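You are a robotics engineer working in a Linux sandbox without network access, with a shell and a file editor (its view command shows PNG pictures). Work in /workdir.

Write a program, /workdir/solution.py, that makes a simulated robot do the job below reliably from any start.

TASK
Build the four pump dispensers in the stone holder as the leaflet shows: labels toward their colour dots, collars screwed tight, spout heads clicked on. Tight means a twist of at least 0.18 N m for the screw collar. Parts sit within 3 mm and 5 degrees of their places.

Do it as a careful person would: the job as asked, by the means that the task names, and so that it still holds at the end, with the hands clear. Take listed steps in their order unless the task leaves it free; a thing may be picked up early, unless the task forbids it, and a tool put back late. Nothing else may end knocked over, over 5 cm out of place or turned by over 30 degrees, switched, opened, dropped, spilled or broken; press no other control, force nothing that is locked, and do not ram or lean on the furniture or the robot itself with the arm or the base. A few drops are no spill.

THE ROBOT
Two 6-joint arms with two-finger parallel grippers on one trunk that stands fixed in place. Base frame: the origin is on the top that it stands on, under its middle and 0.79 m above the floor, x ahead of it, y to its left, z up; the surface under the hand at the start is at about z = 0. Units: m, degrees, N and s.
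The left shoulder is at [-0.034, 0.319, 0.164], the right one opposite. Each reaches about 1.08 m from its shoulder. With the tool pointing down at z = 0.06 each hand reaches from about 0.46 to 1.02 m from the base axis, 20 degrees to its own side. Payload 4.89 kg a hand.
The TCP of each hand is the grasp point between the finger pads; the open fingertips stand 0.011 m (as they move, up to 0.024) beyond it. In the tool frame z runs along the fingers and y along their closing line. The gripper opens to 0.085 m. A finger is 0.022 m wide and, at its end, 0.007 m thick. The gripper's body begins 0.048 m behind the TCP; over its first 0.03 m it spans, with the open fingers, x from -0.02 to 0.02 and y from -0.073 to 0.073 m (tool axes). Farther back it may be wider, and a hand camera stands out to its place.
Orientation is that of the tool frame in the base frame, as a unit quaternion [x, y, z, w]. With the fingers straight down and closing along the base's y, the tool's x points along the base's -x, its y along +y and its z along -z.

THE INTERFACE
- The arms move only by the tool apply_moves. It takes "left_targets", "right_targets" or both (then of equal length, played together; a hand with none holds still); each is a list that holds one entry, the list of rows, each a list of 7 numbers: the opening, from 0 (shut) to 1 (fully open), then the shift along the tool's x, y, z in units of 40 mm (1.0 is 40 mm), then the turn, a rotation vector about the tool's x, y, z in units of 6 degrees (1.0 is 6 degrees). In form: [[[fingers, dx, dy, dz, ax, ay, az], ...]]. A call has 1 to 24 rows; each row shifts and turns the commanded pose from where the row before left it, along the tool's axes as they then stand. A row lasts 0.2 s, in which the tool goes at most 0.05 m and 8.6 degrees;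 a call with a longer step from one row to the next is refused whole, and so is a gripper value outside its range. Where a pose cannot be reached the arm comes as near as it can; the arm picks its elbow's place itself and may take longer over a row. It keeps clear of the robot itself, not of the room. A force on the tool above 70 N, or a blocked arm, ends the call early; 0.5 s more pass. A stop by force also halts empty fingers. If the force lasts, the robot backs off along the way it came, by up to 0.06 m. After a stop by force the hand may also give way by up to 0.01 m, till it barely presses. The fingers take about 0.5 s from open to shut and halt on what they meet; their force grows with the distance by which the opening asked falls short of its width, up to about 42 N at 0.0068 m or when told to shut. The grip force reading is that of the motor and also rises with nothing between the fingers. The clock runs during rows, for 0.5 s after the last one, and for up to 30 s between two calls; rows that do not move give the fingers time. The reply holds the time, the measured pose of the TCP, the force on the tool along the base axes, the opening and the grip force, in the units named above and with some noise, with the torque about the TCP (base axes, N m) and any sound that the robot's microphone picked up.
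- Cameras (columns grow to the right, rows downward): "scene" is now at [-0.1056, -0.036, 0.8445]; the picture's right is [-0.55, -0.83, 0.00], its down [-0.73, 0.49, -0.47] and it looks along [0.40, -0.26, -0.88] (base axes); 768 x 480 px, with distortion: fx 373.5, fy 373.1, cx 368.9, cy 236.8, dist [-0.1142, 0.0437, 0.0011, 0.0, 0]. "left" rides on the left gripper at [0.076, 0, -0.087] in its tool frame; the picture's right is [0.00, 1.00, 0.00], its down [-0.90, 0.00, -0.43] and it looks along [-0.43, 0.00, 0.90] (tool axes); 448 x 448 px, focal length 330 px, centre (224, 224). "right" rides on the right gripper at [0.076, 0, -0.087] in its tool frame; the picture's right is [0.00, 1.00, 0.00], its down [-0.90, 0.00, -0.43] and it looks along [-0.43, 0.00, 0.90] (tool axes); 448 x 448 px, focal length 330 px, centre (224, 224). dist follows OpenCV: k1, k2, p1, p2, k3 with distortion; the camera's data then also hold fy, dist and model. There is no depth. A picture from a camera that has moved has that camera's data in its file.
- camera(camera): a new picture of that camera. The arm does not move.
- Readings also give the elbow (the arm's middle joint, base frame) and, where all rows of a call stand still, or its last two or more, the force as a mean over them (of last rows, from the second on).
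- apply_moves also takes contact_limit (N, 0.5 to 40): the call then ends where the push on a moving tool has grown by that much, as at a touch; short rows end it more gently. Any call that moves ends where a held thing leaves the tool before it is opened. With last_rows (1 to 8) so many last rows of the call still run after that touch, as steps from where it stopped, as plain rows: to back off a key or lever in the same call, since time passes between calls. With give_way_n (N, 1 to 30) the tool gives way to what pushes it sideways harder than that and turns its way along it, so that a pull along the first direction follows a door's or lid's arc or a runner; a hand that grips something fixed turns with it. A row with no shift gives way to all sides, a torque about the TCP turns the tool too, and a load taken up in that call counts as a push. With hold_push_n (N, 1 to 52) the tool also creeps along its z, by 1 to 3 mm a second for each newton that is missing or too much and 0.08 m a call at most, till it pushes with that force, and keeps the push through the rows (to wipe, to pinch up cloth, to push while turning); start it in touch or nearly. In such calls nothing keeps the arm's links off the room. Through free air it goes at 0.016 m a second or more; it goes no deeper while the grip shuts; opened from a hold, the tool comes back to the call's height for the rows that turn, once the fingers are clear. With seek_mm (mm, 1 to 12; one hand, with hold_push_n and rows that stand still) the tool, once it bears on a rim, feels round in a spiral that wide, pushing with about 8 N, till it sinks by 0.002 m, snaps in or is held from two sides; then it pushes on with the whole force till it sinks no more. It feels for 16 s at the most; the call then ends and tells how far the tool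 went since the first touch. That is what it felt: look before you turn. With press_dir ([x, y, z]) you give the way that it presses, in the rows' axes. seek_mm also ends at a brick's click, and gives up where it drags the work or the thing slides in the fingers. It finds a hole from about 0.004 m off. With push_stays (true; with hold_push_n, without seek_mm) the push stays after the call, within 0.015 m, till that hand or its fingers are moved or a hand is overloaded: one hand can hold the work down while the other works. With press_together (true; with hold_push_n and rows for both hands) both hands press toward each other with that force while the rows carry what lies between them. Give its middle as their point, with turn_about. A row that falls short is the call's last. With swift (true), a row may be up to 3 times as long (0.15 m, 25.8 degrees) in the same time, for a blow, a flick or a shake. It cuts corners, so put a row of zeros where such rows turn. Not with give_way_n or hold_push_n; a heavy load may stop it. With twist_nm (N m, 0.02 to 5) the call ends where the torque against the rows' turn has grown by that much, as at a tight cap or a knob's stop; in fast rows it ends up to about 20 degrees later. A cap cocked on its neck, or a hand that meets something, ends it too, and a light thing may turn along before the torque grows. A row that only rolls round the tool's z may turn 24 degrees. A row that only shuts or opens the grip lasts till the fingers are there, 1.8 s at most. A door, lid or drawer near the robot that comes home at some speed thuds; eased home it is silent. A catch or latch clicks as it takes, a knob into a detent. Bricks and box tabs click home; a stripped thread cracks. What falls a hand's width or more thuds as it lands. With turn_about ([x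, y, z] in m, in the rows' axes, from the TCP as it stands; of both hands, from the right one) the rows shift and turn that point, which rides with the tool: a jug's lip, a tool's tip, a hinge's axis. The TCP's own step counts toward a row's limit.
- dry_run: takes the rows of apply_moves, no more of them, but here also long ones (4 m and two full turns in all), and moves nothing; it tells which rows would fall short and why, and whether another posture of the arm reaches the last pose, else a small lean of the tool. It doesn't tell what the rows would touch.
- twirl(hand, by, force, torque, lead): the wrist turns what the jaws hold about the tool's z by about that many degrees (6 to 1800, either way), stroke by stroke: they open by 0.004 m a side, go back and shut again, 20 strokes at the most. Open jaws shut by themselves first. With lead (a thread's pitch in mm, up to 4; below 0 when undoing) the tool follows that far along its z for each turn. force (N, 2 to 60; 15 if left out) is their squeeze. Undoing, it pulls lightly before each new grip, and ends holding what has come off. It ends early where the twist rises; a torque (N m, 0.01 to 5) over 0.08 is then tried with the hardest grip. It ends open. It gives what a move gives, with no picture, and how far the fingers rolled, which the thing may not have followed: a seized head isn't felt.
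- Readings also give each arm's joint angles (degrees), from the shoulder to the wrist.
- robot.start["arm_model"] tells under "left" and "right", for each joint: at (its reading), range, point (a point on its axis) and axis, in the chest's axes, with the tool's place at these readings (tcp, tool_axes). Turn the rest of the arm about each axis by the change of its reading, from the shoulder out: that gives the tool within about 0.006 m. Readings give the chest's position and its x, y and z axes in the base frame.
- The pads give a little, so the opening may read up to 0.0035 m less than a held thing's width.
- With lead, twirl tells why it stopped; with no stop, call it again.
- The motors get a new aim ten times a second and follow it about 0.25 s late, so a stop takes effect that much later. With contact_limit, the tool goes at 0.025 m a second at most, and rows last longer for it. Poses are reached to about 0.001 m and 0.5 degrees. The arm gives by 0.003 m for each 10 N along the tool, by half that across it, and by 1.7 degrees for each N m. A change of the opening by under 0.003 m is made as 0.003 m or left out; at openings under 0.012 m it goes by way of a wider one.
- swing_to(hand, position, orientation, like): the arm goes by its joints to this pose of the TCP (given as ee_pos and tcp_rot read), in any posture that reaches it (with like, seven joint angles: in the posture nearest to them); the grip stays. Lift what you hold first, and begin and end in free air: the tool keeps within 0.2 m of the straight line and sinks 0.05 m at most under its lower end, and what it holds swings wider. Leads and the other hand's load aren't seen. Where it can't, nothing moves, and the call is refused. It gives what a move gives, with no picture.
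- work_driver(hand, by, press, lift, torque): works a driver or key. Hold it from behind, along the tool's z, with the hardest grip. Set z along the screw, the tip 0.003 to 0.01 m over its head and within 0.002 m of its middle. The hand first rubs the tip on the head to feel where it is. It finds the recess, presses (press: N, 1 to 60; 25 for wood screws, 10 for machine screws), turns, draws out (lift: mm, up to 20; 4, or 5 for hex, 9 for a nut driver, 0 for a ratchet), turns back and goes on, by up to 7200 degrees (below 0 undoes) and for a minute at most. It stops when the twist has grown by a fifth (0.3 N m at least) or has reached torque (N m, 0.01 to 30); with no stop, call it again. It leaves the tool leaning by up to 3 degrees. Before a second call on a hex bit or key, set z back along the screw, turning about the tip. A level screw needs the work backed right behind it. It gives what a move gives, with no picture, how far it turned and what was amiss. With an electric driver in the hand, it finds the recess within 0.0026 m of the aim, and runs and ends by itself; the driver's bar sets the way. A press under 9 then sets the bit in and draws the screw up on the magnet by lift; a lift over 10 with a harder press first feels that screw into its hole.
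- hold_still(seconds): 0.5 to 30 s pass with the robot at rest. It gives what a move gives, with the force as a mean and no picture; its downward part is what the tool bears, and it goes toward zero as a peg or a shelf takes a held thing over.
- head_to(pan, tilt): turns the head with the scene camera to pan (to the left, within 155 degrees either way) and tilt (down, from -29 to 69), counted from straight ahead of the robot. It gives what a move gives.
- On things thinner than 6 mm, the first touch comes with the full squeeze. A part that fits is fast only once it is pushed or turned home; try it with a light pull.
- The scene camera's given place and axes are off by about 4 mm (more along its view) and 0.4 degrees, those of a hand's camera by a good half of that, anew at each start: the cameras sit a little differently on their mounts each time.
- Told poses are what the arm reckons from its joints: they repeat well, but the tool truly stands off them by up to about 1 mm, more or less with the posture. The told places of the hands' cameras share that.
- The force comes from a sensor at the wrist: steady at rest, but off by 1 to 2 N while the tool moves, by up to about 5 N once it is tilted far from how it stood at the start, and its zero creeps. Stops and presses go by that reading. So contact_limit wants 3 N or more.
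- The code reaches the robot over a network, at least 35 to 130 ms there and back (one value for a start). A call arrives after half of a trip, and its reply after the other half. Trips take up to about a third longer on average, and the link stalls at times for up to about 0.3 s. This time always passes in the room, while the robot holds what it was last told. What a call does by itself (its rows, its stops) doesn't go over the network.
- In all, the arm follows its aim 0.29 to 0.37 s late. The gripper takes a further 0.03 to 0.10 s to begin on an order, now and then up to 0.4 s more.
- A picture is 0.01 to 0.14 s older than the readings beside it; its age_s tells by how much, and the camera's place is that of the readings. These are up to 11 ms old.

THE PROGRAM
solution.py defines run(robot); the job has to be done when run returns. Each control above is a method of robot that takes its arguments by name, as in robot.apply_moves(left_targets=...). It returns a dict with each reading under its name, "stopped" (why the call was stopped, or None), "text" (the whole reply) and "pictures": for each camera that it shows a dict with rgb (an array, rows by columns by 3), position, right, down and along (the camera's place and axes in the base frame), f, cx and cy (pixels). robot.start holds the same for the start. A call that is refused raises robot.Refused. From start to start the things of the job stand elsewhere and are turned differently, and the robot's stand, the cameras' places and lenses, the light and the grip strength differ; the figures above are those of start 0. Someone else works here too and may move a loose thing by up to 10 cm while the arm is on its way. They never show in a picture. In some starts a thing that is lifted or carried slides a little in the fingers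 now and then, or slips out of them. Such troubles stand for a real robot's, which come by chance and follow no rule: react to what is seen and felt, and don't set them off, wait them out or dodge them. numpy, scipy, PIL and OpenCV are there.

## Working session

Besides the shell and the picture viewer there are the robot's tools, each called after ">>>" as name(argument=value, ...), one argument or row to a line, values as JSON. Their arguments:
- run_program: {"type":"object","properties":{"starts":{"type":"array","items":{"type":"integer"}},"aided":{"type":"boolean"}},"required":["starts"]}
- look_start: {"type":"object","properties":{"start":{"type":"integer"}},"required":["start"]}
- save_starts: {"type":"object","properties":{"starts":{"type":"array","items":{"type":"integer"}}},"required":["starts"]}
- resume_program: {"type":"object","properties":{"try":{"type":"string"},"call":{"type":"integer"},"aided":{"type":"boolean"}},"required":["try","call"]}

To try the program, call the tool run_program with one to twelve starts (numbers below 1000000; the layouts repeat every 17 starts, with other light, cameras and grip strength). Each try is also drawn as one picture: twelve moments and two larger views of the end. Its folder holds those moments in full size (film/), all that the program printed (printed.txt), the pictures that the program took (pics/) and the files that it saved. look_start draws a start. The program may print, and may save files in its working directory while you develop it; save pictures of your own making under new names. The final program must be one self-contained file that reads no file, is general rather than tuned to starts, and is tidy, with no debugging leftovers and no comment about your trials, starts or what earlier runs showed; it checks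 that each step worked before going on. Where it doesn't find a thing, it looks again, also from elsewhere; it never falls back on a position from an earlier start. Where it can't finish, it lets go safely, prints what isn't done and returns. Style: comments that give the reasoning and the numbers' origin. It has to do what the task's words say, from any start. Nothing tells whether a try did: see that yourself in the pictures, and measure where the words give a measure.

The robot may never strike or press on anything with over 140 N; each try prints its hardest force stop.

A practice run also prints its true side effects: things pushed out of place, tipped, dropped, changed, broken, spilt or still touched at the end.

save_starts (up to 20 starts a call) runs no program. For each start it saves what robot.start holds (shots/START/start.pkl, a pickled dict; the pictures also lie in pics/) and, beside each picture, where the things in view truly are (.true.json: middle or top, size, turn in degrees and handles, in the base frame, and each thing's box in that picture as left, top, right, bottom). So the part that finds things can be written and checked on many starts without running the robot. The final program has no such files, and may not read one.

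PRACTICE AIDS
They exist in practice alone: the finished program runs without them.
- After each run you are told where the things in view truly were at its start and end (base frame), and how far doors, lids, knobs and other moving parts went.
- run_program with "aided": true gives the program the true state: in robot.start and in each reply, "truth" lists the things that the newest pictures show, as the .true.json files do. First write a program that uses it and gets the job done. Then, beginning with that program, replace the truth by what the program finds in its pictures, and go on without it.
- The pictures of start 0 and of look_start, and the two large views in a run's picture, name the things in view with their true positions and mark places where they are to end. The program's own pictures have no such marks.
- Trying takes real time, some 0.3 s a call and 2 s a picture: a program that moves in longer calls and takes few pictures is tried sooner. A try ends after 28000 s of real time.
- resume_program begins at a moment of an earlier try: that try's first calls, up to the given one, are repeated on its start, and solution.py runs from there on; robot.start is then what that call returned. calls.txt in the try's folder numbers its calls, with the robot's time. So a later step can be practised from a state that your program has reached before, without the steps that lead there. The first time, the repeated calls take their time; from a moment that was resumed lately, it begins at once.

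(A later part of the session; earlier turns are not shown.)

>>> resume_program(
  try="runs/016_start0",
  call=254,
  aided=true,
)

```text
start 0: the program ran to its end; ended at 648 s after 88 calls; force stops 0; side effects: none; picture: runs/017_start0/film.png
truly, at the start (base frame, m): stone holder middle [0.336, -0.214, 0.016], turned -12.0 degrees; square bottle middle [0.43, -0.005, 0.053], turned -88.0 degrees; square bottle middle [0.35, 0.07, 0.053], turned -88.0 degrees; square bottle middle [0.427, 0.073, 0.053], turned -88.0 degrees; square bottle middle [0.316, -0.009, 0.053], turned -108.0 degrees; dip tube pump middle [0.206, -0.493, 0.06], turned -90.0 degrees; dip tube pump middle [0.272, -0.493, 0.06], turned -90.0 degrees; dip tube pump middle [0.338, -0.493, 0.06], turned -90.0 degrees; dip tube pump middle [0.404, -0.493, 0.06], turned -90.0 degrees; screw collar middle [0.242, -0.429, 0.015], turned -5.0 degrees; spout head middle [0.291, 0.115, 0.01], turned -20.0 degrees; screw collar middle [0.142, -0.527, 0.009], turned -29.0 degrees; spout head middle [0.209, -0.102, 0.01], turned -140.0 degrees; screw collar middle [0.301, -0.449, 0.015], turned -78.0 degrees; spout head middle [0.197, 0.066, 0.016], turned 157.0 degrees; screw collar middle [0.404, -0.435, 0.015], turned -90.0 degrees
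truly, at the end (base frame, m): stone holder middle [0.336, -0.214, 0.016], turned -12.0 degrees; square bottle middle [0.237, -0.193, 0.057], turned -12.0 degrees; square bottle middle [0.303, -0.207, 0.057], turned -9.0 degrees; square bottle middle [0.37, -0.222, 0.057], turned -16.0 degrees; square bottle middle [0.435, -0.236, 0.057], turned -12.0 degrees; dip tube pump middle [0.237, -0.193, 0.084], turned -20.0 degrees; dip tube pump middle [0.303, -0.207, 0.084], turned -5.0 degrees; dip tube pump middle [0.435, -0.236, 0.084], turned -19.0 degrees; dip tube pump middle [0.369, -0.221, 0.084], turned -53.0 degrees; screw collar middle [0.37, -0.222, 0.099], turned -57.0 degrees; spout head middle [0.291, 0.115, 0.01], turned -20.0 degrees; spout head middle [0.209, -0.102, 0.01], turned -140.0 degrees; screw collar middle [0.303, -0.207, 0.099], turned -132.0 degrees; spout head middle [0.197, 0.066, 0.016], turned 157.0 degrees; screw collar middle [0.435, -0.236, 0.108], turned 21.0 degrees; spout head middle [0.248, -0.002, 0.016], turned -122.0 degrees
293 []
   step 11 60.0 -0.27 0.0293 []
   step 12 61.2 -0.21 0.0293 []
   step 13 63.1 -0.16 0.0293 []
   truth bottle [0.0006 0.0004 0.0005] 3
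   truth collar [ 0.0006  0.0004 -0.0005] -120
   truth bottle [0.0006 0.0004 0.0005] 3
   truth collar [ 0.0006  0.0004 -0.0005] -120
      twirl heading 90 t 519.7 [ 0.4 -0.7 -1. ]  f [-1.   0.6  0.6] m 0.01 w 0.0448 g 0.0 ['fingers rolled: 170.0', 'strokes: 3']
         ['fingers rolled: 170.0', 'strokes: 3'] None
      twirl heading 90 t 537.9 [ 0.5  0.2 -2.6]  f [-0.6  0.8  0.4] m 0.01 w 0.0444 g 0.0 ['fingers rolled: 170.0', 'strokes: 3']
         ['fingers rolled: 170.0', 'strokes: 3'] None
      twirl heading 90 t 556.6 [ 0.3 -0.4 -4.1]  f [-0.8  0.4  0.6] m 0.01 w 0.0452 g 0.0 ['fingers rolled: 170.0', 'strokes: 3']
         ['fingers rolled: 170.0', 'strokes: 3'] None
      twirl heading 90 t 575.7 [ 1.3 -0.2 -5.5]  f [-1.1  0.4  0.6] m 0.01 w 0.0448 g 0.1 ['fingers rolled: 170.0', 'strokes: 3']
         ['fingers rolled: 170.0', 'strokes: 3'] None
      twirl heading 90 t 594.2 [ 1.8  0.7 -7. ]  f [-1.1  0.6  0.5] m 0.01 w 0.0444 g 0.0 ['fingers rolled: 170.0', 'strokes: 3']
         ['fingers rolled: 170.0', 'strokes: 3'] None
      twirl heading 90 t 612.7 [ 1.   0.1 -7.8]  f [-0.7  0.6  0.4] m 0.01 w 0.0452 g 0.0 ['fingers rolled: 170.0', 'strokes: 3']
         ['fingers rolled: 170.0', 'strokes: 3'] None
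      twirl heading 44 t 629.9 [ 1.2  0.3 -7.9]  f [-1.2  0.4  0.7] m 0.02 w 0.0452 g 0.0 ['fingers rolled: 85.0', 'strokes: 3', 'stopped: the twist at the wrist rose to the torque asked for']
         ['fingers rolled: 85.0', 'strokes: 3', 'stopped: the twist at the wrist rose to the torque asked for'] the twist at the wrist rose to the torque asked for
   truth bottle [ 0.     -0.0004  0.0005] 1
   truth collar [ 0.     -0.0004 -0.0005] -39
      grip t 631.9 [ 1.2  0.2 -7.6]  f [-1.1  0.3  0.5] m 0.02 w 0.03 g 41.5 []
   step 0 43.0 0.02 0.03 []
   step 1 41.8 0.02 0.03 []
   step 2 40.1 0.03 0.03 []
   step 3 39.3 0.4 0.03 []
   step 4 38.1 0.49 0.0304 []
   step 5 36.2 0.45 0.0304 []
   step 6 34.8 0.45 0.0304 []
   step 7 33.2 0.43 0.0304 []
   step 8 31.8 0.37 0.0304 []
   step 9 30.4 0.37 0.0304 []
   step 10 28.8 0.33 0.0304 []
   step 11 27.2 0.3 0.03 []
   step 12 25.7 0.24 0.03 []
   step 13 23.8 0.23 0.03 []
   truth bottle [ 0.001  -0.0004  0.0005] -4
   truth collar [ 0.001  -0.0004 -0.0005] -45
   truth bottle [ 0.001  -0.0004  0.0005] -4
   truth collar [ 0.001  -0.0004 -0.0005] -45
```

```bash
cd /workdir; cut -c1-330 runs/017_start0/printed.txt | grep -v "tilt 1$" | sed "s/'left joints allow[^']*', //;s/\"left joints allow[^\"]*\", //;s/\"right joints allow[^\"]*\", //" | head -70
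```

```text
hold [ 0.3026 -0.2067  0.1867]
hold [ 0.3026 -0.2068  0.1867]
hold [ 0.3026 -0.2068  0.1867]
still [ 0.3026 -0.2068  0.1867]
still [ 0.3026 -0.2068  0.1867]
still [ 0.3026 -0.2068  0.1867]
still [ 0.3026 -0.2068  0.1867]
0.3mm [ 0.3026 -0.2068  0.1867]
0.3mm [ 0.3026 -0.2068  0.1867]
0.3mm [ 0.3026 -0.2068  0.1867]
0.3mm [ 0.3018 -0.2063  0.1866]
0.3mm [ 0.3019 -0.2063  0.1866]
0.3mm [ 0.3019 -0.2063  0.1866]
      twirl heading -30 t 402.5 [ 2.  -0.2 -1.3]  f [-0.9  0.5  0.8] m -0.01 w 0.0452 g 0.1 ['fingers rolled: 170.0', 'strokes: 2']
         ['fingers rolled: 170.0', 'strokes: 2'] None
      twirl heading -30 t 413.5 [ 0.5  0.1 -2.7]  f [-1.   0.4  0.5] m -0.01 w 0.0444 g 0.0 ['fingers rolled: 170.0', 'strokes: 2']
         ['fingers rolled: 170.0', 'strokes: 2'] None
      twirl heading -30 t 425.1 [ 0.9 -0.2 -4. ]  f [-0.8  0.6  0.1] m -0.02 w 0.0448 g 0.0 ['fingers rolled: 170.0', 'strokes: 2']
         ['fingers rolled: 170.0', 'strokes: 2'] None
      twirl heading -30 t 436.2 [ 0.6  0.  -5.4]  f [-1.   0.5  0.5] m -0.01 w 0.0452 g 0.0 ['fingers rolled: 170.0', 'strokes: 2']
         ['fingers rolled: 170.0', 'strokes: 2'] None
      twirl heading -30 t 447.4 [ 0.7 -0.1 -6.6]  f [-1.1  0.8  0.6] m 0.0 w 0.0448 g 0.0 ['fingers rolled: 170.0', 'strokes: 2']
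         ['fingers rolled: 170.0', 'strokes: 2'] None
      twirl heading -30 t 458.9 [ 0.5  0.2 -8. ]  f [-1.   0.8  0.7] m 0.0 w 0.0448 g 0.0 ['fingers rolled: 170.0', 'strokes: 2']
         ['fingers rolled: 170.0', 'strokes: 2'] None
      twirl heading 42 t 476.2 [ 0.5 -0.3 -8.4]  f [-0.8  0.7  0.3] m 0.0 w 0.0448 g 0.1 ['fingers rolled: 83.0', 'strokes: 3', 'stopped: the twist at the wrist rose to the torque asked for']
         ['fingers rolled: 83.0', 'strokes: 3', 'stopped: the twist at the wrist rose to the torque asked for'] the twist at the wrist rose to the torque asked for
   truth bottle [0.0006 0.0004 0.0005] -1
   truth collar [ 0.0006  0.0004 -0.0005] -134
      grip t 478.3 [ 0.6 -0.3 -8.3]  f [-0.8  0.9  0.2] m 0.0 w 0.03 g 41.0 []
   step 0 43.8 -0.01 0.03 []
   step 1 45.3 -0.02 0.03 []
   step 2 46.5 -0.17 0.03 []
   step 3 47.8 -0.2 0.03 []
   step 4 49.8 -0.1 0.0295 []
   step 5 50.9 -0.2 0.0295 []
   step 6 52.5 -0.29 0.0295 []
   step 7 53.7 -0.34 0.0293 []
   step 8 55.2 -0.38 0.0293 []
   step 9 56.7 -0.36 0.0293 []
   step 10 58.3 -0.32 0.0293 []
   step 11 60.0 -0.27 0.0293 []
   step 12 61.2 -0.21 0.0293 []
   step 13 63.1 -0.16 0.0293 []
   truth bottle [0.0006 0.0004 0.0005] 3
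   truth collar [ 0.0006  0.0004 -0.0005] -120
   truth bottle [0.0006 0.0004 0.0005] 3
   truth collar [ 0.0006  0.0004 -0.0005] -120
      twirl heading 90 t 519.7 [ 0.4 -0.7 -1. ]  f [-1.   0.6  0.6] m 0.01 w 0.0448 g 0.0 ['fingers rolled: 170.0', 'strokes: 3']
         ['fingers rolled: 170.0', 'strokes: 3'] None
      twirl heading 90 t 537.9 [ 0.5  0.2 -2.6]  f [-0.6  0.8  0.4] m 0.01 w 0.0444 g 0.0 ['fingers rolled: 170.0', 'strokes: 3']
         ['fingers rolled: 170.0', 'strokes: 3'] None
      twirl heading 90 t 556.6 [ 0.3 -0.4 -4.1]  f [-0.8  0.4  0.6] m 0.01 w 0.0452 g 0.0 ['fingers rolled: 170.0', 'strokes: 3']
         ['fingers rolled: 170.0', 'strokes: 3'] None
      twirl heading 90 t 575.7 [ 1.3 -0.2 -5.5]  f [-1.1  0.4  0.6] m 0.01 w 0.0448 g 0.1 ['fingers rolled: 170.0', 'strokes: 3']
         ['fingers rolled: 170.0', 'strokes: 3'] None
      twirl heading 90 t 594.2 [ 1.8  0.7 -7. ]  f [-1.1  0.6  0.5] m 0.01 w 0.0444 g 0.0 ['fingers rolled: 170.0', 'strokes: 3']
         ['fingers rolled: 170.0', 'strokes: 3'] None
      twirl heading 90 t 612.7 [ 1.   0.1 -7.8]  f [-0.7  0.6  0.4] m 0.01 w 0.0452 g 0.0 ['fingers rolled: 170.0', 'strokes: 3']
         ['fingers rolled: 170.0', 'strokes: 3'] None
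      twirl heading 44 t 629.9 [ 1.2  0.3 -7.9]  f [-1.2  0.4  0.7] m 0.02 w 0.0452 g 0.0 ['fingers rolled: 85.0', 'strokes: 3', 'stopped: the twist at the wrist rose to the torque asked for']
         ['fingers rolled: 85.0', 'strokes: 3', 'stopped: the twist at the wrist rose to the torque asked for'] the twist at the wrist rose to the torque asked for
   truth bottle [ 0.     -0.0004  0.0005] 1
   truth collar [ 0.     -0.0004 -0.0005] -39
      grip t 631.9 [ 1.2  0.2 -7.6]  f [-1.1  0.3  0.5] m 0.02 w 0.03 g 41.5 []
   step 0 43.0 0.02 0.03 []
   step 1 41.8 0.02 0.03 []
   step 2 40.1 0.03 0.03 []
   step 3 39.3 0.4 0.03 []
   step 4 38.1 0.49 0.0304 []
```

```bash
cd /workdir; ls; ls src dev runs; wc -l src/* dev/*
```

```text
dev
pics
runs
shots
solution.py
src
start0
tmp
dev:
d_aided.py
e1.py
e10.py
e2.py
e3.py
e4.py
e5.py
e6.py
e7.py
e8.py
e9.py
ecommon.py
kin.py
layouts.py
mk_aided.sh
mont.py
sim.py
t2.py
t3.py
t4.py
t5.py
t6.py
t_kin.py
vis.py
x1.py

runs:
002_start1
004_start12
005_start12
006_start12
007_start12
008_start12
009_start12
010_start12
011_start12
012_start12
013_start14
014_start14
015_start12
016_start0
017_start0

src:
a_geometry.py
b_room.py
c_things.py
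e_job.py
f_steps.py
  144 src/a_geometry.py
  196 src/b_room.py
   58 src/c_things.py
  154 src/e_job.py
  238 src/f_steps.py
   49 dev/d_aided.py
   41 dev/e1.py
   44 dev/e10.py
   23 dev/e2.py
   41 dev/e3.py
   14 dev/e4.py
   35 dev/e5.py
   22 dev/e6.py
   26 dev/e7.py
   25 dev/e8.py
   27 dev/e9.py
    6 dev/ecommon.py
   86 dev/kin.py
   15 dev/layouts.py
    1 dev/mk_aided.sh
   13 dev/mont.py
   54 dev/sim.py
   29 dev/t2.py
   15 dev/t3.py
   11 dev/t4.py
   33 dev/t5.py
   10 dev/t6.py
   12 dev/t_kin.py
   31 dev/vis.py
   36 dev/x1.py
 1489 total
```

```bash
cd /workdir; cat src/a_geometry.py src/b_room.py
```

```text
import numpy as np
import cv2
from scipy.ndimage import maximum_filter
from scipy.spatial.transform import Rotation

UP = np.array([0.0, 0.0, 1.0])


class Trouble(Exception):
    """A step did not work out as it should."""


def turn(axis, degrees):
    """Rotation matrices about "x", "y" or "z", one for each of the angles."""
    i, j = {"x": (1, 2), "y": (2, 0), "z": (0, 1)}[axis]
    angle = np.radians(degrees)
    m = np.zeros(np.shape(angle) + (3, 3))
    m[..., 3 - i - j, 3 - i - j] = 1
    m[..., i, i] = m[..., j, j] = np.cos(angle)
    m[..., j, i] = np.sin(angle)
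    m[..., i, j] = -m[..., j, i]
    return m


def wrap(degrees, period=360):
    return (degrees + period / 2) % period - period / 2


def bearing(v):
    return np.degrees(np.arctan2(v[..., 1], v[..., 0]))


def unit(v):
    return v / np.maximum(np.linalg.norm(v, axis=-1, keepdims=True), 1e-12)


def transposed(m):
    return np.swapaxes(m, -1, -2)


def apply(m, v):
    return (m @ np.asarray(v, float)[..., None])[..., 0]


def grid(*axes):
    """All combinations of the given values, as one flat array for each axis."""
    return [a.ravel() for a in np.meshgrid(*axes, indexing="ij")]


# ---------------------------------------------------------------------------------------------
# The arms. Lengths and joint ranges are those of robot.start["arm_model"]. The left arm is the
# mirror image of the right one. Joints: base, shoulder, elbow and three of the wrist (degrees).
# ---------------------------------------------------------------------------------------------
SHOULDER = np.array([0.06, -0.42, 0.164])   # where the right arm's first two axes cross
UPPER_ARM, FOREARM, WRIST, TOOL = 0.425, 0.392, 0.100, 0.242
UPPER_SIDE, FORE_SIDE, WRIST_SIDE = 0.138, 0.007, 0.134   # offsets from the arm's plane
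# The joint ranges, less a few degrees. The elbow and the second wrist joint also stay off their
# straight positions, where small steps of the tool would ask for large ones of the joints.
JOINT_MIN = np.array([-166, -92, 12, -60, 25, -171])
JOINT_MAX = np.array([166, 108, 160, 268, 155, 171])
DOWN = np.diag([-1.0, 1.0, -1.0])
MIRROR = {"right": np.eye(3), "left": np.diag([1.0, -1.0, 1.0])}


def pointing(heading, lean=0.0):
    """The tool pointing down with its camera toward heading; with lean the wrist falls back,
    away from the camera's side. The fingers always close along a level line."""
    return turn("z", heading - 180.0) @ DOWN @ turn("y", lean)


def forward(hand, q):
    """The corners of the arm from the shoulder to the TCP, and the tool's axes."""
    q = np.asarray(q, float)
    side = np.array([0.0, 1.0, 0.0])
    pitch = turn("y", q[..., 1] + q[..., 2] - q[..., 3])
    axes = pitch @ turn("x", 90 - q[..., 4]) @ DOWN @ turn("z", q[..., 5])
    elbow = UPPER_ARM * turn("y", q[..., 1])[..., 2]
    wrist = elbow + FOREARM * turn("y", q[..., 1] + q[..., 2])[..., 2]
    centre = wrist + WRIST_SIDE * side + WRIST * pitch[..., 0]
    corners = np.stack([0 * elbow, 0 * elbow + UPPER_SIDE * side, elbow + UPPER_SIDE * side,
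                        elbow + FORE_SIDE * side, wrist + FORE_SIDE * side,
                        wrist + WRIST_SIDE * side, centre, centre + TOOL * axes[..., 2]], -2)
    base, m = turn("z", q[..., 0]), MIRROR[hand]
    return (corners @ transposed(base) + SHOULDER) @ m, m @ base @ axes @ m


def inverse(hand, p, axes):
    """The elbow-up joint angles for these tool poses; NaN where there are none."""
    m = MIRROR[hand]
    p, axes = np.asarray(p, float) @ m, m @ axes @ m
    centre = p - TOOL * axes[..., 2] - SHOULDER
    with np.errstate(invalid="ignore", divide="ignore"):
        q0 = bearing(centre) - np.degrees(np.arcsin(WRIST_SIDE / np.hypot(centre[..., 0], centre[..., 1])))
        back = turn("z", -q0)
        centre, axes = apply(back, centre), back @ axes
        roll = np.degrees(np.arcsin(axes[..., 1, 2]))
        pitch = np.degrees(np.arctan2(-axes[..., 0, 2], -axes[..., 2, 2]))
        q5 = bearing((transposed(turn("y", pitch) @ turn("x", roll) @ DOWN) @ axes)[..., 0])
        wrist = centre - WRIST * turn("y", pitch)[..., 0]
        bend = np.arccos((wrist[..., 0] ** 2 + wrist[..., 2] ** 2 - UPPER_ARM ** 2 - FOREARM ** 2)
                         / (2 * UPPER_ARM * FOREARM))
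    q1 = np.degrees(np.arctan2(wrist[..., 0], wrist[..., 2])
                    - np.arctan2(FOREARM * np.sin(bend), UPPER_ARM + FOREARM * np.cos(bend)))
    q2 = np.degrees(bend)
    return np.stack([wrap(q0), q1, q2, wrap(q1 + q2 - pitch - 104) + 104, 90 - roll, q5], -1)


def fingertip(width):
    """How far the fingertips stand beyond the TCP: they swing on 60 mm links, from the given
    0.011 m when open to 0.024 m when nearly shut."""
    return np.sqrt(0.060 ** 2 - (width / 2 - 0.005) ** 2) - 0.0358


def hand_balls(width):
    """Balls (x, y, z, radius; tool frame) that cover a hand: the two fingers first."""
    tip, half = fingertip(width), width / 2
    finger = [(x, half + 0.004, tip - 0.004, 0.004) for x in (-0.007, 0, 0.007)]
    finger += [(x, half + 0.006, tip - 0.015, 0.006) for x in (-0.005, 0.005)]
    finger += [(0, half + 0.010, tip - 0.030, 0.011), (0, half + 0.016, tip - 0.048, 0.017)]
    knuckle = [(0, 0.042 + half / 3, -0.066, 0.020), (0, 0.022, -0.070, 0.022)]
    mirrored = lambda balls: balls + [(x, -y, z, r) for x, y, z, r in balls]
    body = [(0, 0, -0.100, 0.040), (0, 0, -0.135, 0.040), (-0.040, 0, -0.095, 0.026),
            (0.050, 0, -0.110, 0.015), (0.082, 0, -0.100, 0.024)]   # the last: bracket and camera
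    return np.array(mirrored(finger) + mirrored(knuckle) + body)


FINGER_BALLS = 14
# Balls along the links: from corner, to corner, radius, places between the two corners.
LINKS = [(0, 1, 0.062, (0.5, 0.96)),                        # shoulder housing
         (1, 2, 0.063, (-0.047,)),                          # its heel, 0.02 m past the axis
         (1, 2, 0.055, np.linspace(0.1, 0.9, 8)),           # upper arm
         (2, 3, 0.064, (0, 0.5, 1)),                        # elbow
         (3, 4, 0.045, np.linspace(0.12, 0.9, 9)),          # forearm
         (4, 5, 0.048, (0, 0.5, 1)), (5, 6, 0.048, (-0.2, 0.5, 1)), (6, 7, 0.045, (-0.1, 0.17, 0.33))]
LINK_OF_BALL = np.array([k for k, link in enumerate(LINKS) for _ in link[3]])
LINK_RADII = np.array([LINKS[k][2] for k in LINK_OF_BALL])
LINK_WEIGHTS = np.array([(1 - t) * np.eye(8)[a] + t * np.eye(8)[b] for a, b, _, ts in LINKS for t in ts])


def robot_balls(hand, q, tool_balls):
    """Centres (for each posture) and radii of the balls that cover an arm and its hand."""
    corners, axes = forward(hand, q)
    at_tool = corners[..., 7:, :] + tool_balls[:, :3] @ transposed(axes)
    return np.concatenate([LINK_WEIGHTS @ corners, at_tool], -2), np.append(LINK_RADII, tool_balls[:, 3])


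# ---------------------------------------------------------------------------------------------
# The room, as far as the arms must keep off it, and paths through it.
# ---------------------------------------------------------------------------------------------
def block(middle, half_x, half_y, top, yaw=0.0, corner=0.0, bottom=-1.0):
    """An upright prism with rounded corners."""
    return (middle[0], middle[1], np.cos(np.radians(yaw)), np.sin(np.radians(yaw)),
            half_x, half_y, corner, bottom, top)


def post(middle, radius, top, bottom=-1.0):
    return block(middle, radius, radius, top, corner=radius, bottom=bottom)


def distances(points, blocks):
    """Signed distance from each point to the nearest of the blocks."""
    if not len(blocks):
        return np.ones(points.shape[:-1])
    x, y, c, s, half_x, half_y, corner, bottom, top = np.array(blocks, np.float32).T
    points = points.astype(np.float32)
    dx, dy, z = points[..., :1] - x, points[..., 1:2] - y, points[..., 2:]
    a, b = abs(c * dx + s * dy) - half_x + corner, abs(c * dy - s * dx) - half_y + corner
    outside = lambda a, b: (np.sqrt(np.maximum(a, 0) ** 2 + np.maximum(b, 0) ** 2)
                            + np.minimum(np.maximum(a, b), 0))
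    return outside(outside(a, b) - corner, np.maximum(bottom - z, z - top)).min(-1)


def gaps(centres, radii, other_centres, other_radii):
    """The narrowest gap between two sets of balls."""
    squares = ((centres ** 2).sum(-1)[..., None] + (other_centres ** 2).sum(-1)[..., None, :]
               - 2 * centres @ transposed(other_centres))
    return (np.sqrt(np.maximum(squares, 0)) - radii[:, None] - other_radii).min((-1, -2))


# The far side of the bench holds the leaflet, which leans back from x = 0.47 m, and other
# people's bottles, up to 0.27 m high; the wall comes at 0.69 m. All of it is taken as one stair.
BACKDROP = [block((x + 1, 0), 1, 3, top) for x, top in
            ((0.475, 0.06), (0.505, 0.21), (0.550, 0.285), (0.660, 2.0))]
CLUTTER = 0.055   # trays, the rack, a brush, a pack of wipes: only fingers go lower than this
CEILING = 0.115   # no loose part is higher, wherever somebody may have put it since we looked
# Out of the other arm's way: the left arm over its own side, the right one upright and turned back.
PARKED = {"left": np.array([-8.0, -20, 110, 90, 90, 0]), "right": np.array([160.0, 5, 25, 30, 90, 0])}
OTHER = {"left": "right", "right": "left"}


class Room:
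    def __init__(self, scene_camera):
        # The robot refuses to come nearer than about 0.1 m to the axis of a base.
        self.bases = {hand: [post(SHOULDER @ m, 0.100, 0.12), post(SHOULDER @ m, 0.088, 0.245)]
                      for hand, m in MIRROR.items()}
        self.fixed = BACKDROP + [post((0, 0), 0.055, 0.17)]
        for t in np.linspace(0, 1, 6):   # the mast, up to the scene camera
            p = (1 - t) * np.array([-0.02, 0, 0.22]) + t * scene_camera
            self.fixed.append(post(p, 0.05 + 0.02 * t, p[2] + 0.08, p[2] - 0.08))
        self.random = np.random.default_rng(0)

    def leeway(self, hand, q, tool_balls, blocks, other_q, close):
        """By how much (m) each posture clears everything, beyond the margins; below 0 it is out.
        In close work the fingers may come down between things; otherwise all stays above them."""
        shape, q = np.shape(q)[:-1], np.reshape(q, (-1, 6))
        with np.errstate(invalid="ignore"):
            valid = np.all((q >= JOINT_MIN) & (q <= JOINT_MAX), -1)
        result, q = np.full(len(q), -1.0), q[valid]
        centres, radii = robot_balls(hand, q, tool_balls)
        link = np.append(LINK_OF_BALL, np.full(len(tool_balls), len(LINKS)))
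        finger = np.isin(np.arange(len(link)), len(LINK_OF_BALL) + np.arange(FINGER_BALLS))
        shoulder, upper, fore, wrist, tool = link < 2, link < 3, link == 4, link > 4, link == len(LINKS)
        margin = np.where(shoulder, 0.003, np.where(finger, 0.0015, 0.006) if close else 0.012)
        floor = np.where(shoulder | (finger & close), -1, CLUTTER if close else CEILING)
        other = robot_balls(OTHER[hand], other_q, hand_balls(0.085))
        # With the wrist over the base's own offset circle, the base would have to whip round.
        corners = forward(hand, q)[0]
        off_axis = np.linalg.norm((corners[:, 6] - corners[:, 0])[:, :2], axis=-1)
        result[valid] = np.min([
            (distances(centres, blocks) - radii - margin).min(-1),
            (distances(centres, self.fixed + self.bases[OTHER[hand]]) - radii - 0.003).min(-1),
            (distances(centres[:, wrist], self.bases[hand]) - radii[wrist] - 0.003).min(-1),
            (centres[..., 2] - radii - floor).min(-1),
            gaps(centres, radii, *other) - 0.025,
            gaps(centres[:, wrist], radii[wrist], centres[:, upper], radii[upper]) - 0.022,
            gaps(centres[:, tool], radii[tool], centres[:, fore], radii[fore]) - 0.010,
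            off_axis - 0.160], 0)
        return result.reshape(shape)

    def path(self, hand, start, goal, tool_balls, blocks, other_q):
        """Postures from start to goal with clear joint-linear moves between them, or None."""
        leeway = lambda q: self.leeway(hand, q, tool_balls, blocks, other_q, False)
        # An arm that stands a little too near something may still leave.
        allowed = max(min(leeway(start), 0) - 0.002, -0.05)
        length = lambda a, b: np.abs((b - a) * [0.8, 0.8, 0.5, 0.3, 0.3, 0.1]).sum(-1)

        def clear(a, b):
            way = np.linspace(a, b, int(length(a, b) / 1.2) + 2)   # steps of about 0.02 m
            need = allowed * np.clip(1 - length(start, way) / 15, 0, 1) - 0.002
            return all((leeway(way[part]) >= need[part]).all() for part in (np.s_[::5], np.s_[:]))

        if clear(start, goal):
            return [start, goal]
        # The shoulder housing turns with the base: what stands in its way bars every path.
        housing = robot_balls(hand, np.linspace(start, goal, 60), tool_balls)[0][:, LINK_OF_BALL.searchsorted(1) - 1]
        if (distances(housing, blocks) < LINK_RADII[0]).any():
            return None
        # Try random stops on the way, the least roundabout first, and stops with the arm drawn in.
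        vias = start + self.random.uniform(-0.1, 1.1, (300, 1)) * (goal - start)
        change = self.random.normal(0, 1, (300, 3)) * [12, 25, 35] * self.random.uniform(0.2, 1, (300, 1))
        vias[:, :3] += change
        vias[:, 3] += change[:, 1] + change[:, 2]   # keeps the tool's lean
        vias[:, 5] = start[5] + self.random.uniform(0, 1, 300) * (goal[5] - start[5])
        vias = vias[leeway(vias) > 0.005]
        vias = list(vias[np.argsort(length(start, vias) + length(vias, goal))])
        drawn_in = [np.array([q[0], -24, 54, 30, 90, 0]) for q in (start, goal)]
        from_start, to_goal = [], []
        for batch in (vias[:12], drawn_in, vias[12:60]):
            pairs = []
            for via in batch:
                first, last = clear(start, via), clear(via, goal)
                if first and last:
                    return [start, via, goal]
                pairs += [(via, b) for b in to_goal if first] + [(a, via) for a in from_start if last]
                from_start += [via] * first
                to_goal += [via] * last
            pairs.sort(key=lambda w: length(start, w[0]) + length(*w) + length(w[1], goal))
            for a, b in pairs[:40]:
                if clear(a, b):
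                    return [start, a, b, goal]
        return None


class Arm:
    """One arm: its readings and its simple moves."""
    FULL = 0.085   # the gripper's widest opening

    def __init__(self, robot, hand):
        self.robot, self.hand = robot, hand
        self.opening = self.FULL   # as last asked
        self.load = None           # the thing in the fingers, in the tool's frame
        self.read(robot.start)

    def read(self, reply):
        reading = lambda name: np.array(reply[f"{self.hand}_{name}"], float)
        self.p, self.axes = reading("ee_pos"), Rotation.from_quat(reading("tcp_rot")).as_matrix()
        self.q = np.delete(reading("joint angles"), 2)   # the third of the seven is a dummy
        self.width, self.force, self.torque = float(reading("gripper_width")), reading("wrist_force"), reading("moment")
        self.reply = reply
        return reply

    def rows(self, points, axes, opening=None):
        """Rows that lead from the measured pose through these poses."""
        points, axes = np.vstack([self.p, points]), np.concatenate([[self.axes], axes])
        back = transposed(axes[:-1])
        shifts = apply(back, np.diff(points, axis=0)) / 0.04
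        turns = Rotation.from_matrix(back @ axes[1:]).as_rotvec(degrees=True) / 6
        fingers = np.full(len(shifts), (self.opening if opening is None else opening) / self.FULL)
        return np.column_stack([fingers, shifts, turns]).tolist()

    def still(self, count=1, opening=None):
        return [[(self.opening if opening is None else opening) / self.FULL] + [0.0] * 6] * count

    def play(self, rows, **options):
        self.opening = rows[-1][0] * self.FULL
        return self.read(self.robot.apply_moves(**{f"{self.hand}_targets": [rows]}, **options))

    def grip(self, opening):
        self.play(self.still(1, opening))
        return self.width

    def line(self, p, axes=None, step=0.035, opening=None, rest=0, **options):
        """Goes straight to a pose; tells whether the move was stopped."""
        axes = self.axes if axes is None else axes
        swing = Rotation.from_matrix(self.axes.T @ axes).as_rotvec()
        count = int(max(np.linalg.norm(p - self.p) / step, np.degrees(np.linalg.norm(swing)) / 7.5)) + 1
        t = np.arange(1, count + 1)[:, None] / count
        rows = self.rows(self.p + t * (p - self.p), self.axes @ Rotation.from_rotvec(t * swing).as_matrix(), opening)
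        rows += self.still(rest, opening)
        return any(self.play(rows[i:i + 24], **options)["stopped"] for i in range(0, len(rows), 24))

    def follow(self, path, opening=None):
        """Follows joint-linear moves by rows of at most 0.04 m and 7.5 degrees; tells whether
        the move was stopped."""
        way = np.concatenate([np.linspace(a, b, 100) for a, b in zip(path, path[1:])])
        corners, axes = forward(self.hand, way)
        shift = np.linalg.norm(np.diff(corners[:, 7], axis=0), axis=-1)
        swing = np.degrees(Rotation.from_matrix(transposed(axes[:-1]) @ axes[1:]).magnitude())
        done = np.append(0, np.cumsum(np.maximum(shift / 0.04, swing / 7.5) + 1e-6))
        marks = np.linspace(0, done[-1], int(done[-1]) + 2)[1:]
        corners, axes = forward(self.hand, np.column_stack([np.interp(marks, done, q) for q in way.T]))
        for i in range(0, len(marks), 24):
            if self.play(self.rows(corners[i:i + 24, 7], axes[i:i + 24], opening))["stopped"]:
                return True
        return False

    def swing(self, q):
        corners, axes = forward(self.hand, q)
        self.read(self.robot.swing_to(hand=self.hand, position=corners[7].tolist(), like=np.insert(q, 2, 0).tolist(),
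                                      orientation=Rotation.from_matrix(axes).as_quat().tolist()))
```

```bash
cd /workdir; cat src/c_things.py src/e_job.py
```

```text
# ---------------------------------------------------------------------------------------------
# The parts of the set (m). Each has its origin in the middle of its foot, z up, and its front
# (dots, label, spout) toward its own -y.
# ---------------------------------------------------------------------------------------------
POCKET_X = (-0.102, -0.034, 0.034, 0.102)
POCKET_FLOOR, HOLDER_TOP = 0.010, 0.032
HEIGHT = {"holder": HOLDER_TOP, "bottle": 0.093, "pump": 0.102, "collar": 0.017, "head": 0.020}
# Height of a part's foot over the bottle's foot when it is home.
HOME = {"bottle": 0.0, "pump": 0.023, "collar": 0.081, "head": 0.1125}
STEPS = ("bottle", "pump", "collar", "head")   # the leaflet's order
# Balls (x, y, z, radius) that cover a carried part.
BALLS = {"bottle": [(x, y, z, 0.019) for x in (-0.008, 0.008) for y in (-0.008, 0.008) for z in (0.019, 0.05)],
         "pump": [(0, 0, z, r) for z, r in ((0.003, 0.003), (0.014, 0.005), (0.028, 0.006), (0.045, 0.009), (0.065, 0.012))],
         "collar": [(0, 0, 0.015, 0.017)],
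         "head": [(0, 0, 0.012, 0.012), (0, -0.022, 0.014, 0.009)]}


class Thing:
    def __init__(self, kind, p, yaw=0.0, axes=None):
        self.kind, self.p = kind, np.array(p, float)
        self.axes = turn("z", yaw) if axes is None else axes
        self.colour = None   # of a bottle, as its place in the row of dots
        self.faced = kind != "bottle"   # whether we know which side is its front

    @property
    def yaw(self):
        return bearing(self.axes[:, 0])

    def at(self, x, y, z):
        return self.p + self.axes @ (x, y, z)

    def moved(self, p, axes):
        """A copy of this thing in another pose."""
        other = Thing(self.kind, p, axes=axes)
        other.colour, other.faced = self.colour, self.faced
        return other

    def carried_by(self, p, axes):
        """From a tool's frame to the room."""
        return self.moved(p + axes @ self.p, axes @ self.axes)

    def seen_from(self, p, axes):
        """From the room to a tool's frame."""
        return self.moved(axes.T @ (self.p - p), axes.T @ self.axes)

    def blocks(self):
        p, top = self.p, self.p[2] + HEIGHT[self.kind]
        if self.kind == "holder":
            return [block(p, 0.140, 0.043, top, self.yaw)]
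        if self.kind == "bottle":
            return [block(p, 0.022, 0.022, top - 0.015, self.yaw, 0.007), post(p, 0.012, top)]
        if self.kind == "pump":
            return [post(p, 0.012, top - 0.030), post(p, 0.007, top - 0.018), post(p, 0.004, top)]
        if self.kind == "collar":
            return [post(p, 0.016, top, p[2])]
        return [post(p, 0.010, top, p[2]), block(self.at(0, -0.015, 0), 0.0045, 0.015, top, self.yaw, bottom=p[2])]


# ---------------------------------------------------------------------------------------------
# Taking and placing.
# ---------------------------------------------------------------------------------------------
# Width between the pads, opening to come down with, and the height over the part's foot that the
# pads stay above: a bottle is held by its upper body, a pump by the boss over its flange.
GRIP = {"bottle": (0.044, 0.060, 0.048), "pump": (0.0135, 0.034, 0.0735),
        "collar": (0.030, 0.046, 0.003), "head": (0.020, 0.036, 0.003)}
HOVER_PICK, HOVER_PLACE = 0.128, 0.160   # heights of a part's foot: over the rack, over the heads
LEANS = np.array([0.0, 15, 25, 35, 45])


def grip_pose(thing, heading, lean):
    """The tool's pose on an upright part. Its axis crosses the pads 6 mm from their tips."""
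    width, _, low = GRIP[thing.kind]
    axes, angle = pointing(heading, lean), np.radians(lean)
    height = low + 0.006 * np.cos(angle) + 0.011 * np.sin(angle)
    return thing.p + np.multiply.outer(height, UP) - (fingertip(width) - 0.006) * axes[..., 2], axes


def hover_rise(thing, hover):
    return max(hover - thing.p[2], 0.03)


class Plan:
    """Which hand takes which part to which place, and how it is turned at either end."""
    def __init__(self, cost, hand, thing, goal, lean, heading, goal_heading):
        self.cost, self.hand, self.thing, self.goal = cost, hand, thing, goal
        self.lean, self.heading, self.goal_heading = lean, heading, goal_heading


class Job:
    def __init__(self, robot):
        self.robot = robot
        self.arms = {hand: Arm(robot, hand) for hand in ("left", "right")}
        self.room = Room(robot.start["pictures"]["scene"]["position"])
        self.eyes = Eyes(robot)
        self.holder, self.rack = None, []
        self.loose = []                       # parts that are still to be fitted
        self.built = [[] for _ in POCKET_X]   # the kinds of part that each pocket has got
        self.hand = "left"                    # the one that is out; the other one is parked

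    # ----- what stands where -----
    def home(self, kind, pocket):
        """A part as it is to end."""
        return Thing(kind, self.holder.at(POCKET_X[pocket], 0, POCKET_FLOOR + HOME[kind]), self.holder.yaw)

    def things(self):
        fitted = [self.home(kind, k) for k, kinds in enumerate(self.built) for kind in kinds]
        return self.loose + fitted + [self.holder] * (self.holder is not None)

    def blocks(self, but=None, reach=0.0):
        """All that is known to be in the way, but for the parts whose axis is at `but`."""
        keep = lambda t: but is None or t.kind == "holder" or np.linalg.norm((t.p - but)[:2]) > 0.004
        return self.rack + [b for thing in self.things() if keep(thing) for b in thing.blocks()]

    # ----- getting about -----
    def tool_balls(self, width, load=None):
        balls = [(*load.at(x, y, z), r) for x, y, z, r in BALLS[load.kind]] if load else []
        return np.vstack([hand_balls(width)] + balls)

    def travel(self, arm, goal, opening=None):
        """Takes the arm to a posture, over and around everything."""
        for _ in range(3):
            width = arm.width if opening is None else max(arm.width, opening)
            path = self.room.path(arm.hand, arm.q, goal, self.tool_balls(width, arm.load), self.blocks(),
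                                  self.arms[OTHER[arm.hand]].q)
            if path is None:
                raise Trouble(f"the {arm.hand} arm finds no clear way")
            if arm.follow(path, opening):
                raise Trouble(f"the {arm.hand} arm was stopped: {arm.reply['stopped']}")
            if np.linalg.norm(arm.p - forward(arm.hand, goal)[0][7]) < 0.015 and abs(arm.q - goal).max() < 6:
                return
        raise Trouble(f"the {arm.hand} arm did not arrive")

    def use(self, hand):
        """Parks the other arm and returns this one."""
        other = self.arms[OTHER[hand]]
        if abs(other.q - PARKED[other.hand]).max() > 6:
            self.travel(other, PARKED[other.hand])
        self.hand = hand
        return self.arms[hand]

    def unfold(self, arm):
        """An arm may start bent over backwards, elbow down. Rows can't bring it out of that."""
        usual = inverse(arm.hand, arm.p, arm.axes)
        if abs(usual - arm.q)[:5].max() < 5:
            return
        for q1, q2 in ((-24, 80), (-30, 95), (-15, 70), (-24, 54)):
            try:
                return arm.swing(np.array([np.clip(arm.q[0], -160, 160), q1, q2, q1 + q2, 90, np.clip(arm.q[5], -160, 160)]))
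            except self.robot.Refused:
                continue
        raise Trouble(f"the {arm.hand} arm can't be brought into its working posture")

    # ----- choosing a hand and a grip -----
    def column_costs(self, hand, thing, headings, leans, opening, hover):
        """What it costs to work on this part straight up and down; infinite where it can't be done."""
        p, axes = grip_pose(thing, headings, leans)
        rise = hover_rise(thing, hover) * np.array([0, 0.1, 0.25, 0.5, 0.75, 1])
        q = inverse(hand, p[:, None] + rise[:, None] * UP, axes[:, None])
        balls, other, blocks = hand_balls(opening), PARKED[OTHER[hand]], self.blocks(thing.p)
        leeway = self.room.leeway(hand, q[:, 0], balls, blocks, other, True)
        ok = leeway > 0
        leeway[ok] = np.minimum(self.room.leeway(hand, q[ok], balls, blocks, other, True).min(-1),
                                self.room.leeway(hand, q[ok, -1], balls, blocks, other, False) + 0.004)
        # Room for the fingers counts most, then an upright tool, then joints far from their ends.
        strain = np.maximum(abs(q[..., 5]).max(-1) - 140, 0) + np.maximum(30 - q[..., 2].min(-1), 0)
        cost = 2500 * np.maximum(0.008 - leeway, 0) + 0.4 * leans + 0.2 * strain + 0.02 * abs(q[:, 0, 5])
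        return np.where(leeway > 0, cost, np.inf)

    def plans(self, hand, thing, goal):
        """The best way for each lean of the tool, for this hand to bring the thing to its goal."""
        width, opening, _ = GRIP[thing.kind]
        if thing.kind in ("pump", "collar"):   # round: either end may be turned at will
            headings, leans = grid(np.arange(0.0, 360, 10), LEANS)
            goal_headings = headings
        else:   # a bottle is held by any two opposite sides, a head across its spout
            sides = np.arange(0, 360, 90) if thing.kind == "bottle" else np.add.outer([90, 270], [-12, 0, 12]).ravel()
            sides, leans = grid(sides, LEANS[:3])
            headings, goal_headings = thing.yaw + sides, goal.yaw + sides
        here = self.column_costs(hand, thing, headings, leans, opening, HOVER_PICK)
        if not np.isfinite(here).any():
            return []
        there = self.column_costs(hand, goal, goal_headings, leans, width + 0.010, HOVER_PLACE)
        if thing.kind in ("pump", "collar"):
            pairs = [[np.argmin(np.where(leans == lean, cost, np.inf)) for cost in (here, there)] for lean in LEANS]
            pairs = [(i, j) for (i, j), lean in zip(pairs, LEANS) if leans[i] == leans[j] == lean]
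        else:
            here = here + 0.6 * abs(wrap(sides, 90))
            pairs = [(i, i) for i in range(len(here))]
        return [Plan(here[i] + there[j], hand, thing, goal, leans[i], headings[i], goal_headings[j])
                for i, j in pairs if np.isfinite(here[i] + there[j])]

    def hover(self, hand, thing, heading, lean, height):
        p, axes = grip_pose(thing, heading, lean)
        return inverse(hand, p + hover_rise(thing, height) * UP, axes)

    def passable(self, plan):
        """Whether the arm gets to the part, on to its goal, and back to its parking place."""
        stops = [self.arms[plan.hand].q, self.hover(plan.hand, plan.thing, plan.heading, plan.lean, HOVER_PICK),
                 self.hover(plan.hand, plan.goal, plan.goal_heading, plan.lean, HOVER_PLACE), PARKED[plan.hand]]
        load = plan.thing.seen_from(*grip_pose(plan.thing, plan.heading, plan.lean))
        empty, loaded = hand_balls(Arm.FULL), self.tool_balls(GRIP[load.kind][0], load)
        legs = [(empty, self.blocks()), (loaded, self.blocks(plan.thing.p)), (empty, self.blocks() + plan.goal.blocks())]
        return all(self.room.path(plan.hand, a, b, balls, blocks, PARKED[OTHER[plan.hand]]) is not None
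                   for a, b, (balls, blocks) in zip(stops, stops[1:], legs))

    def choose(self, pairs):
        """The best plan for any of these (thing, goal) pairs, or None. Changing hands costs extra."""
        plans = [plan for thing, goal in pairs for hand in self.arms for plan in self.plans(hand, thing, goal)]
        plans.sort(key=lambda plan: plan.cost + 8 * (plan.hand != self.hand))
        return next((plan for plan in plans[:12] if self.passable(plan)), None)
```

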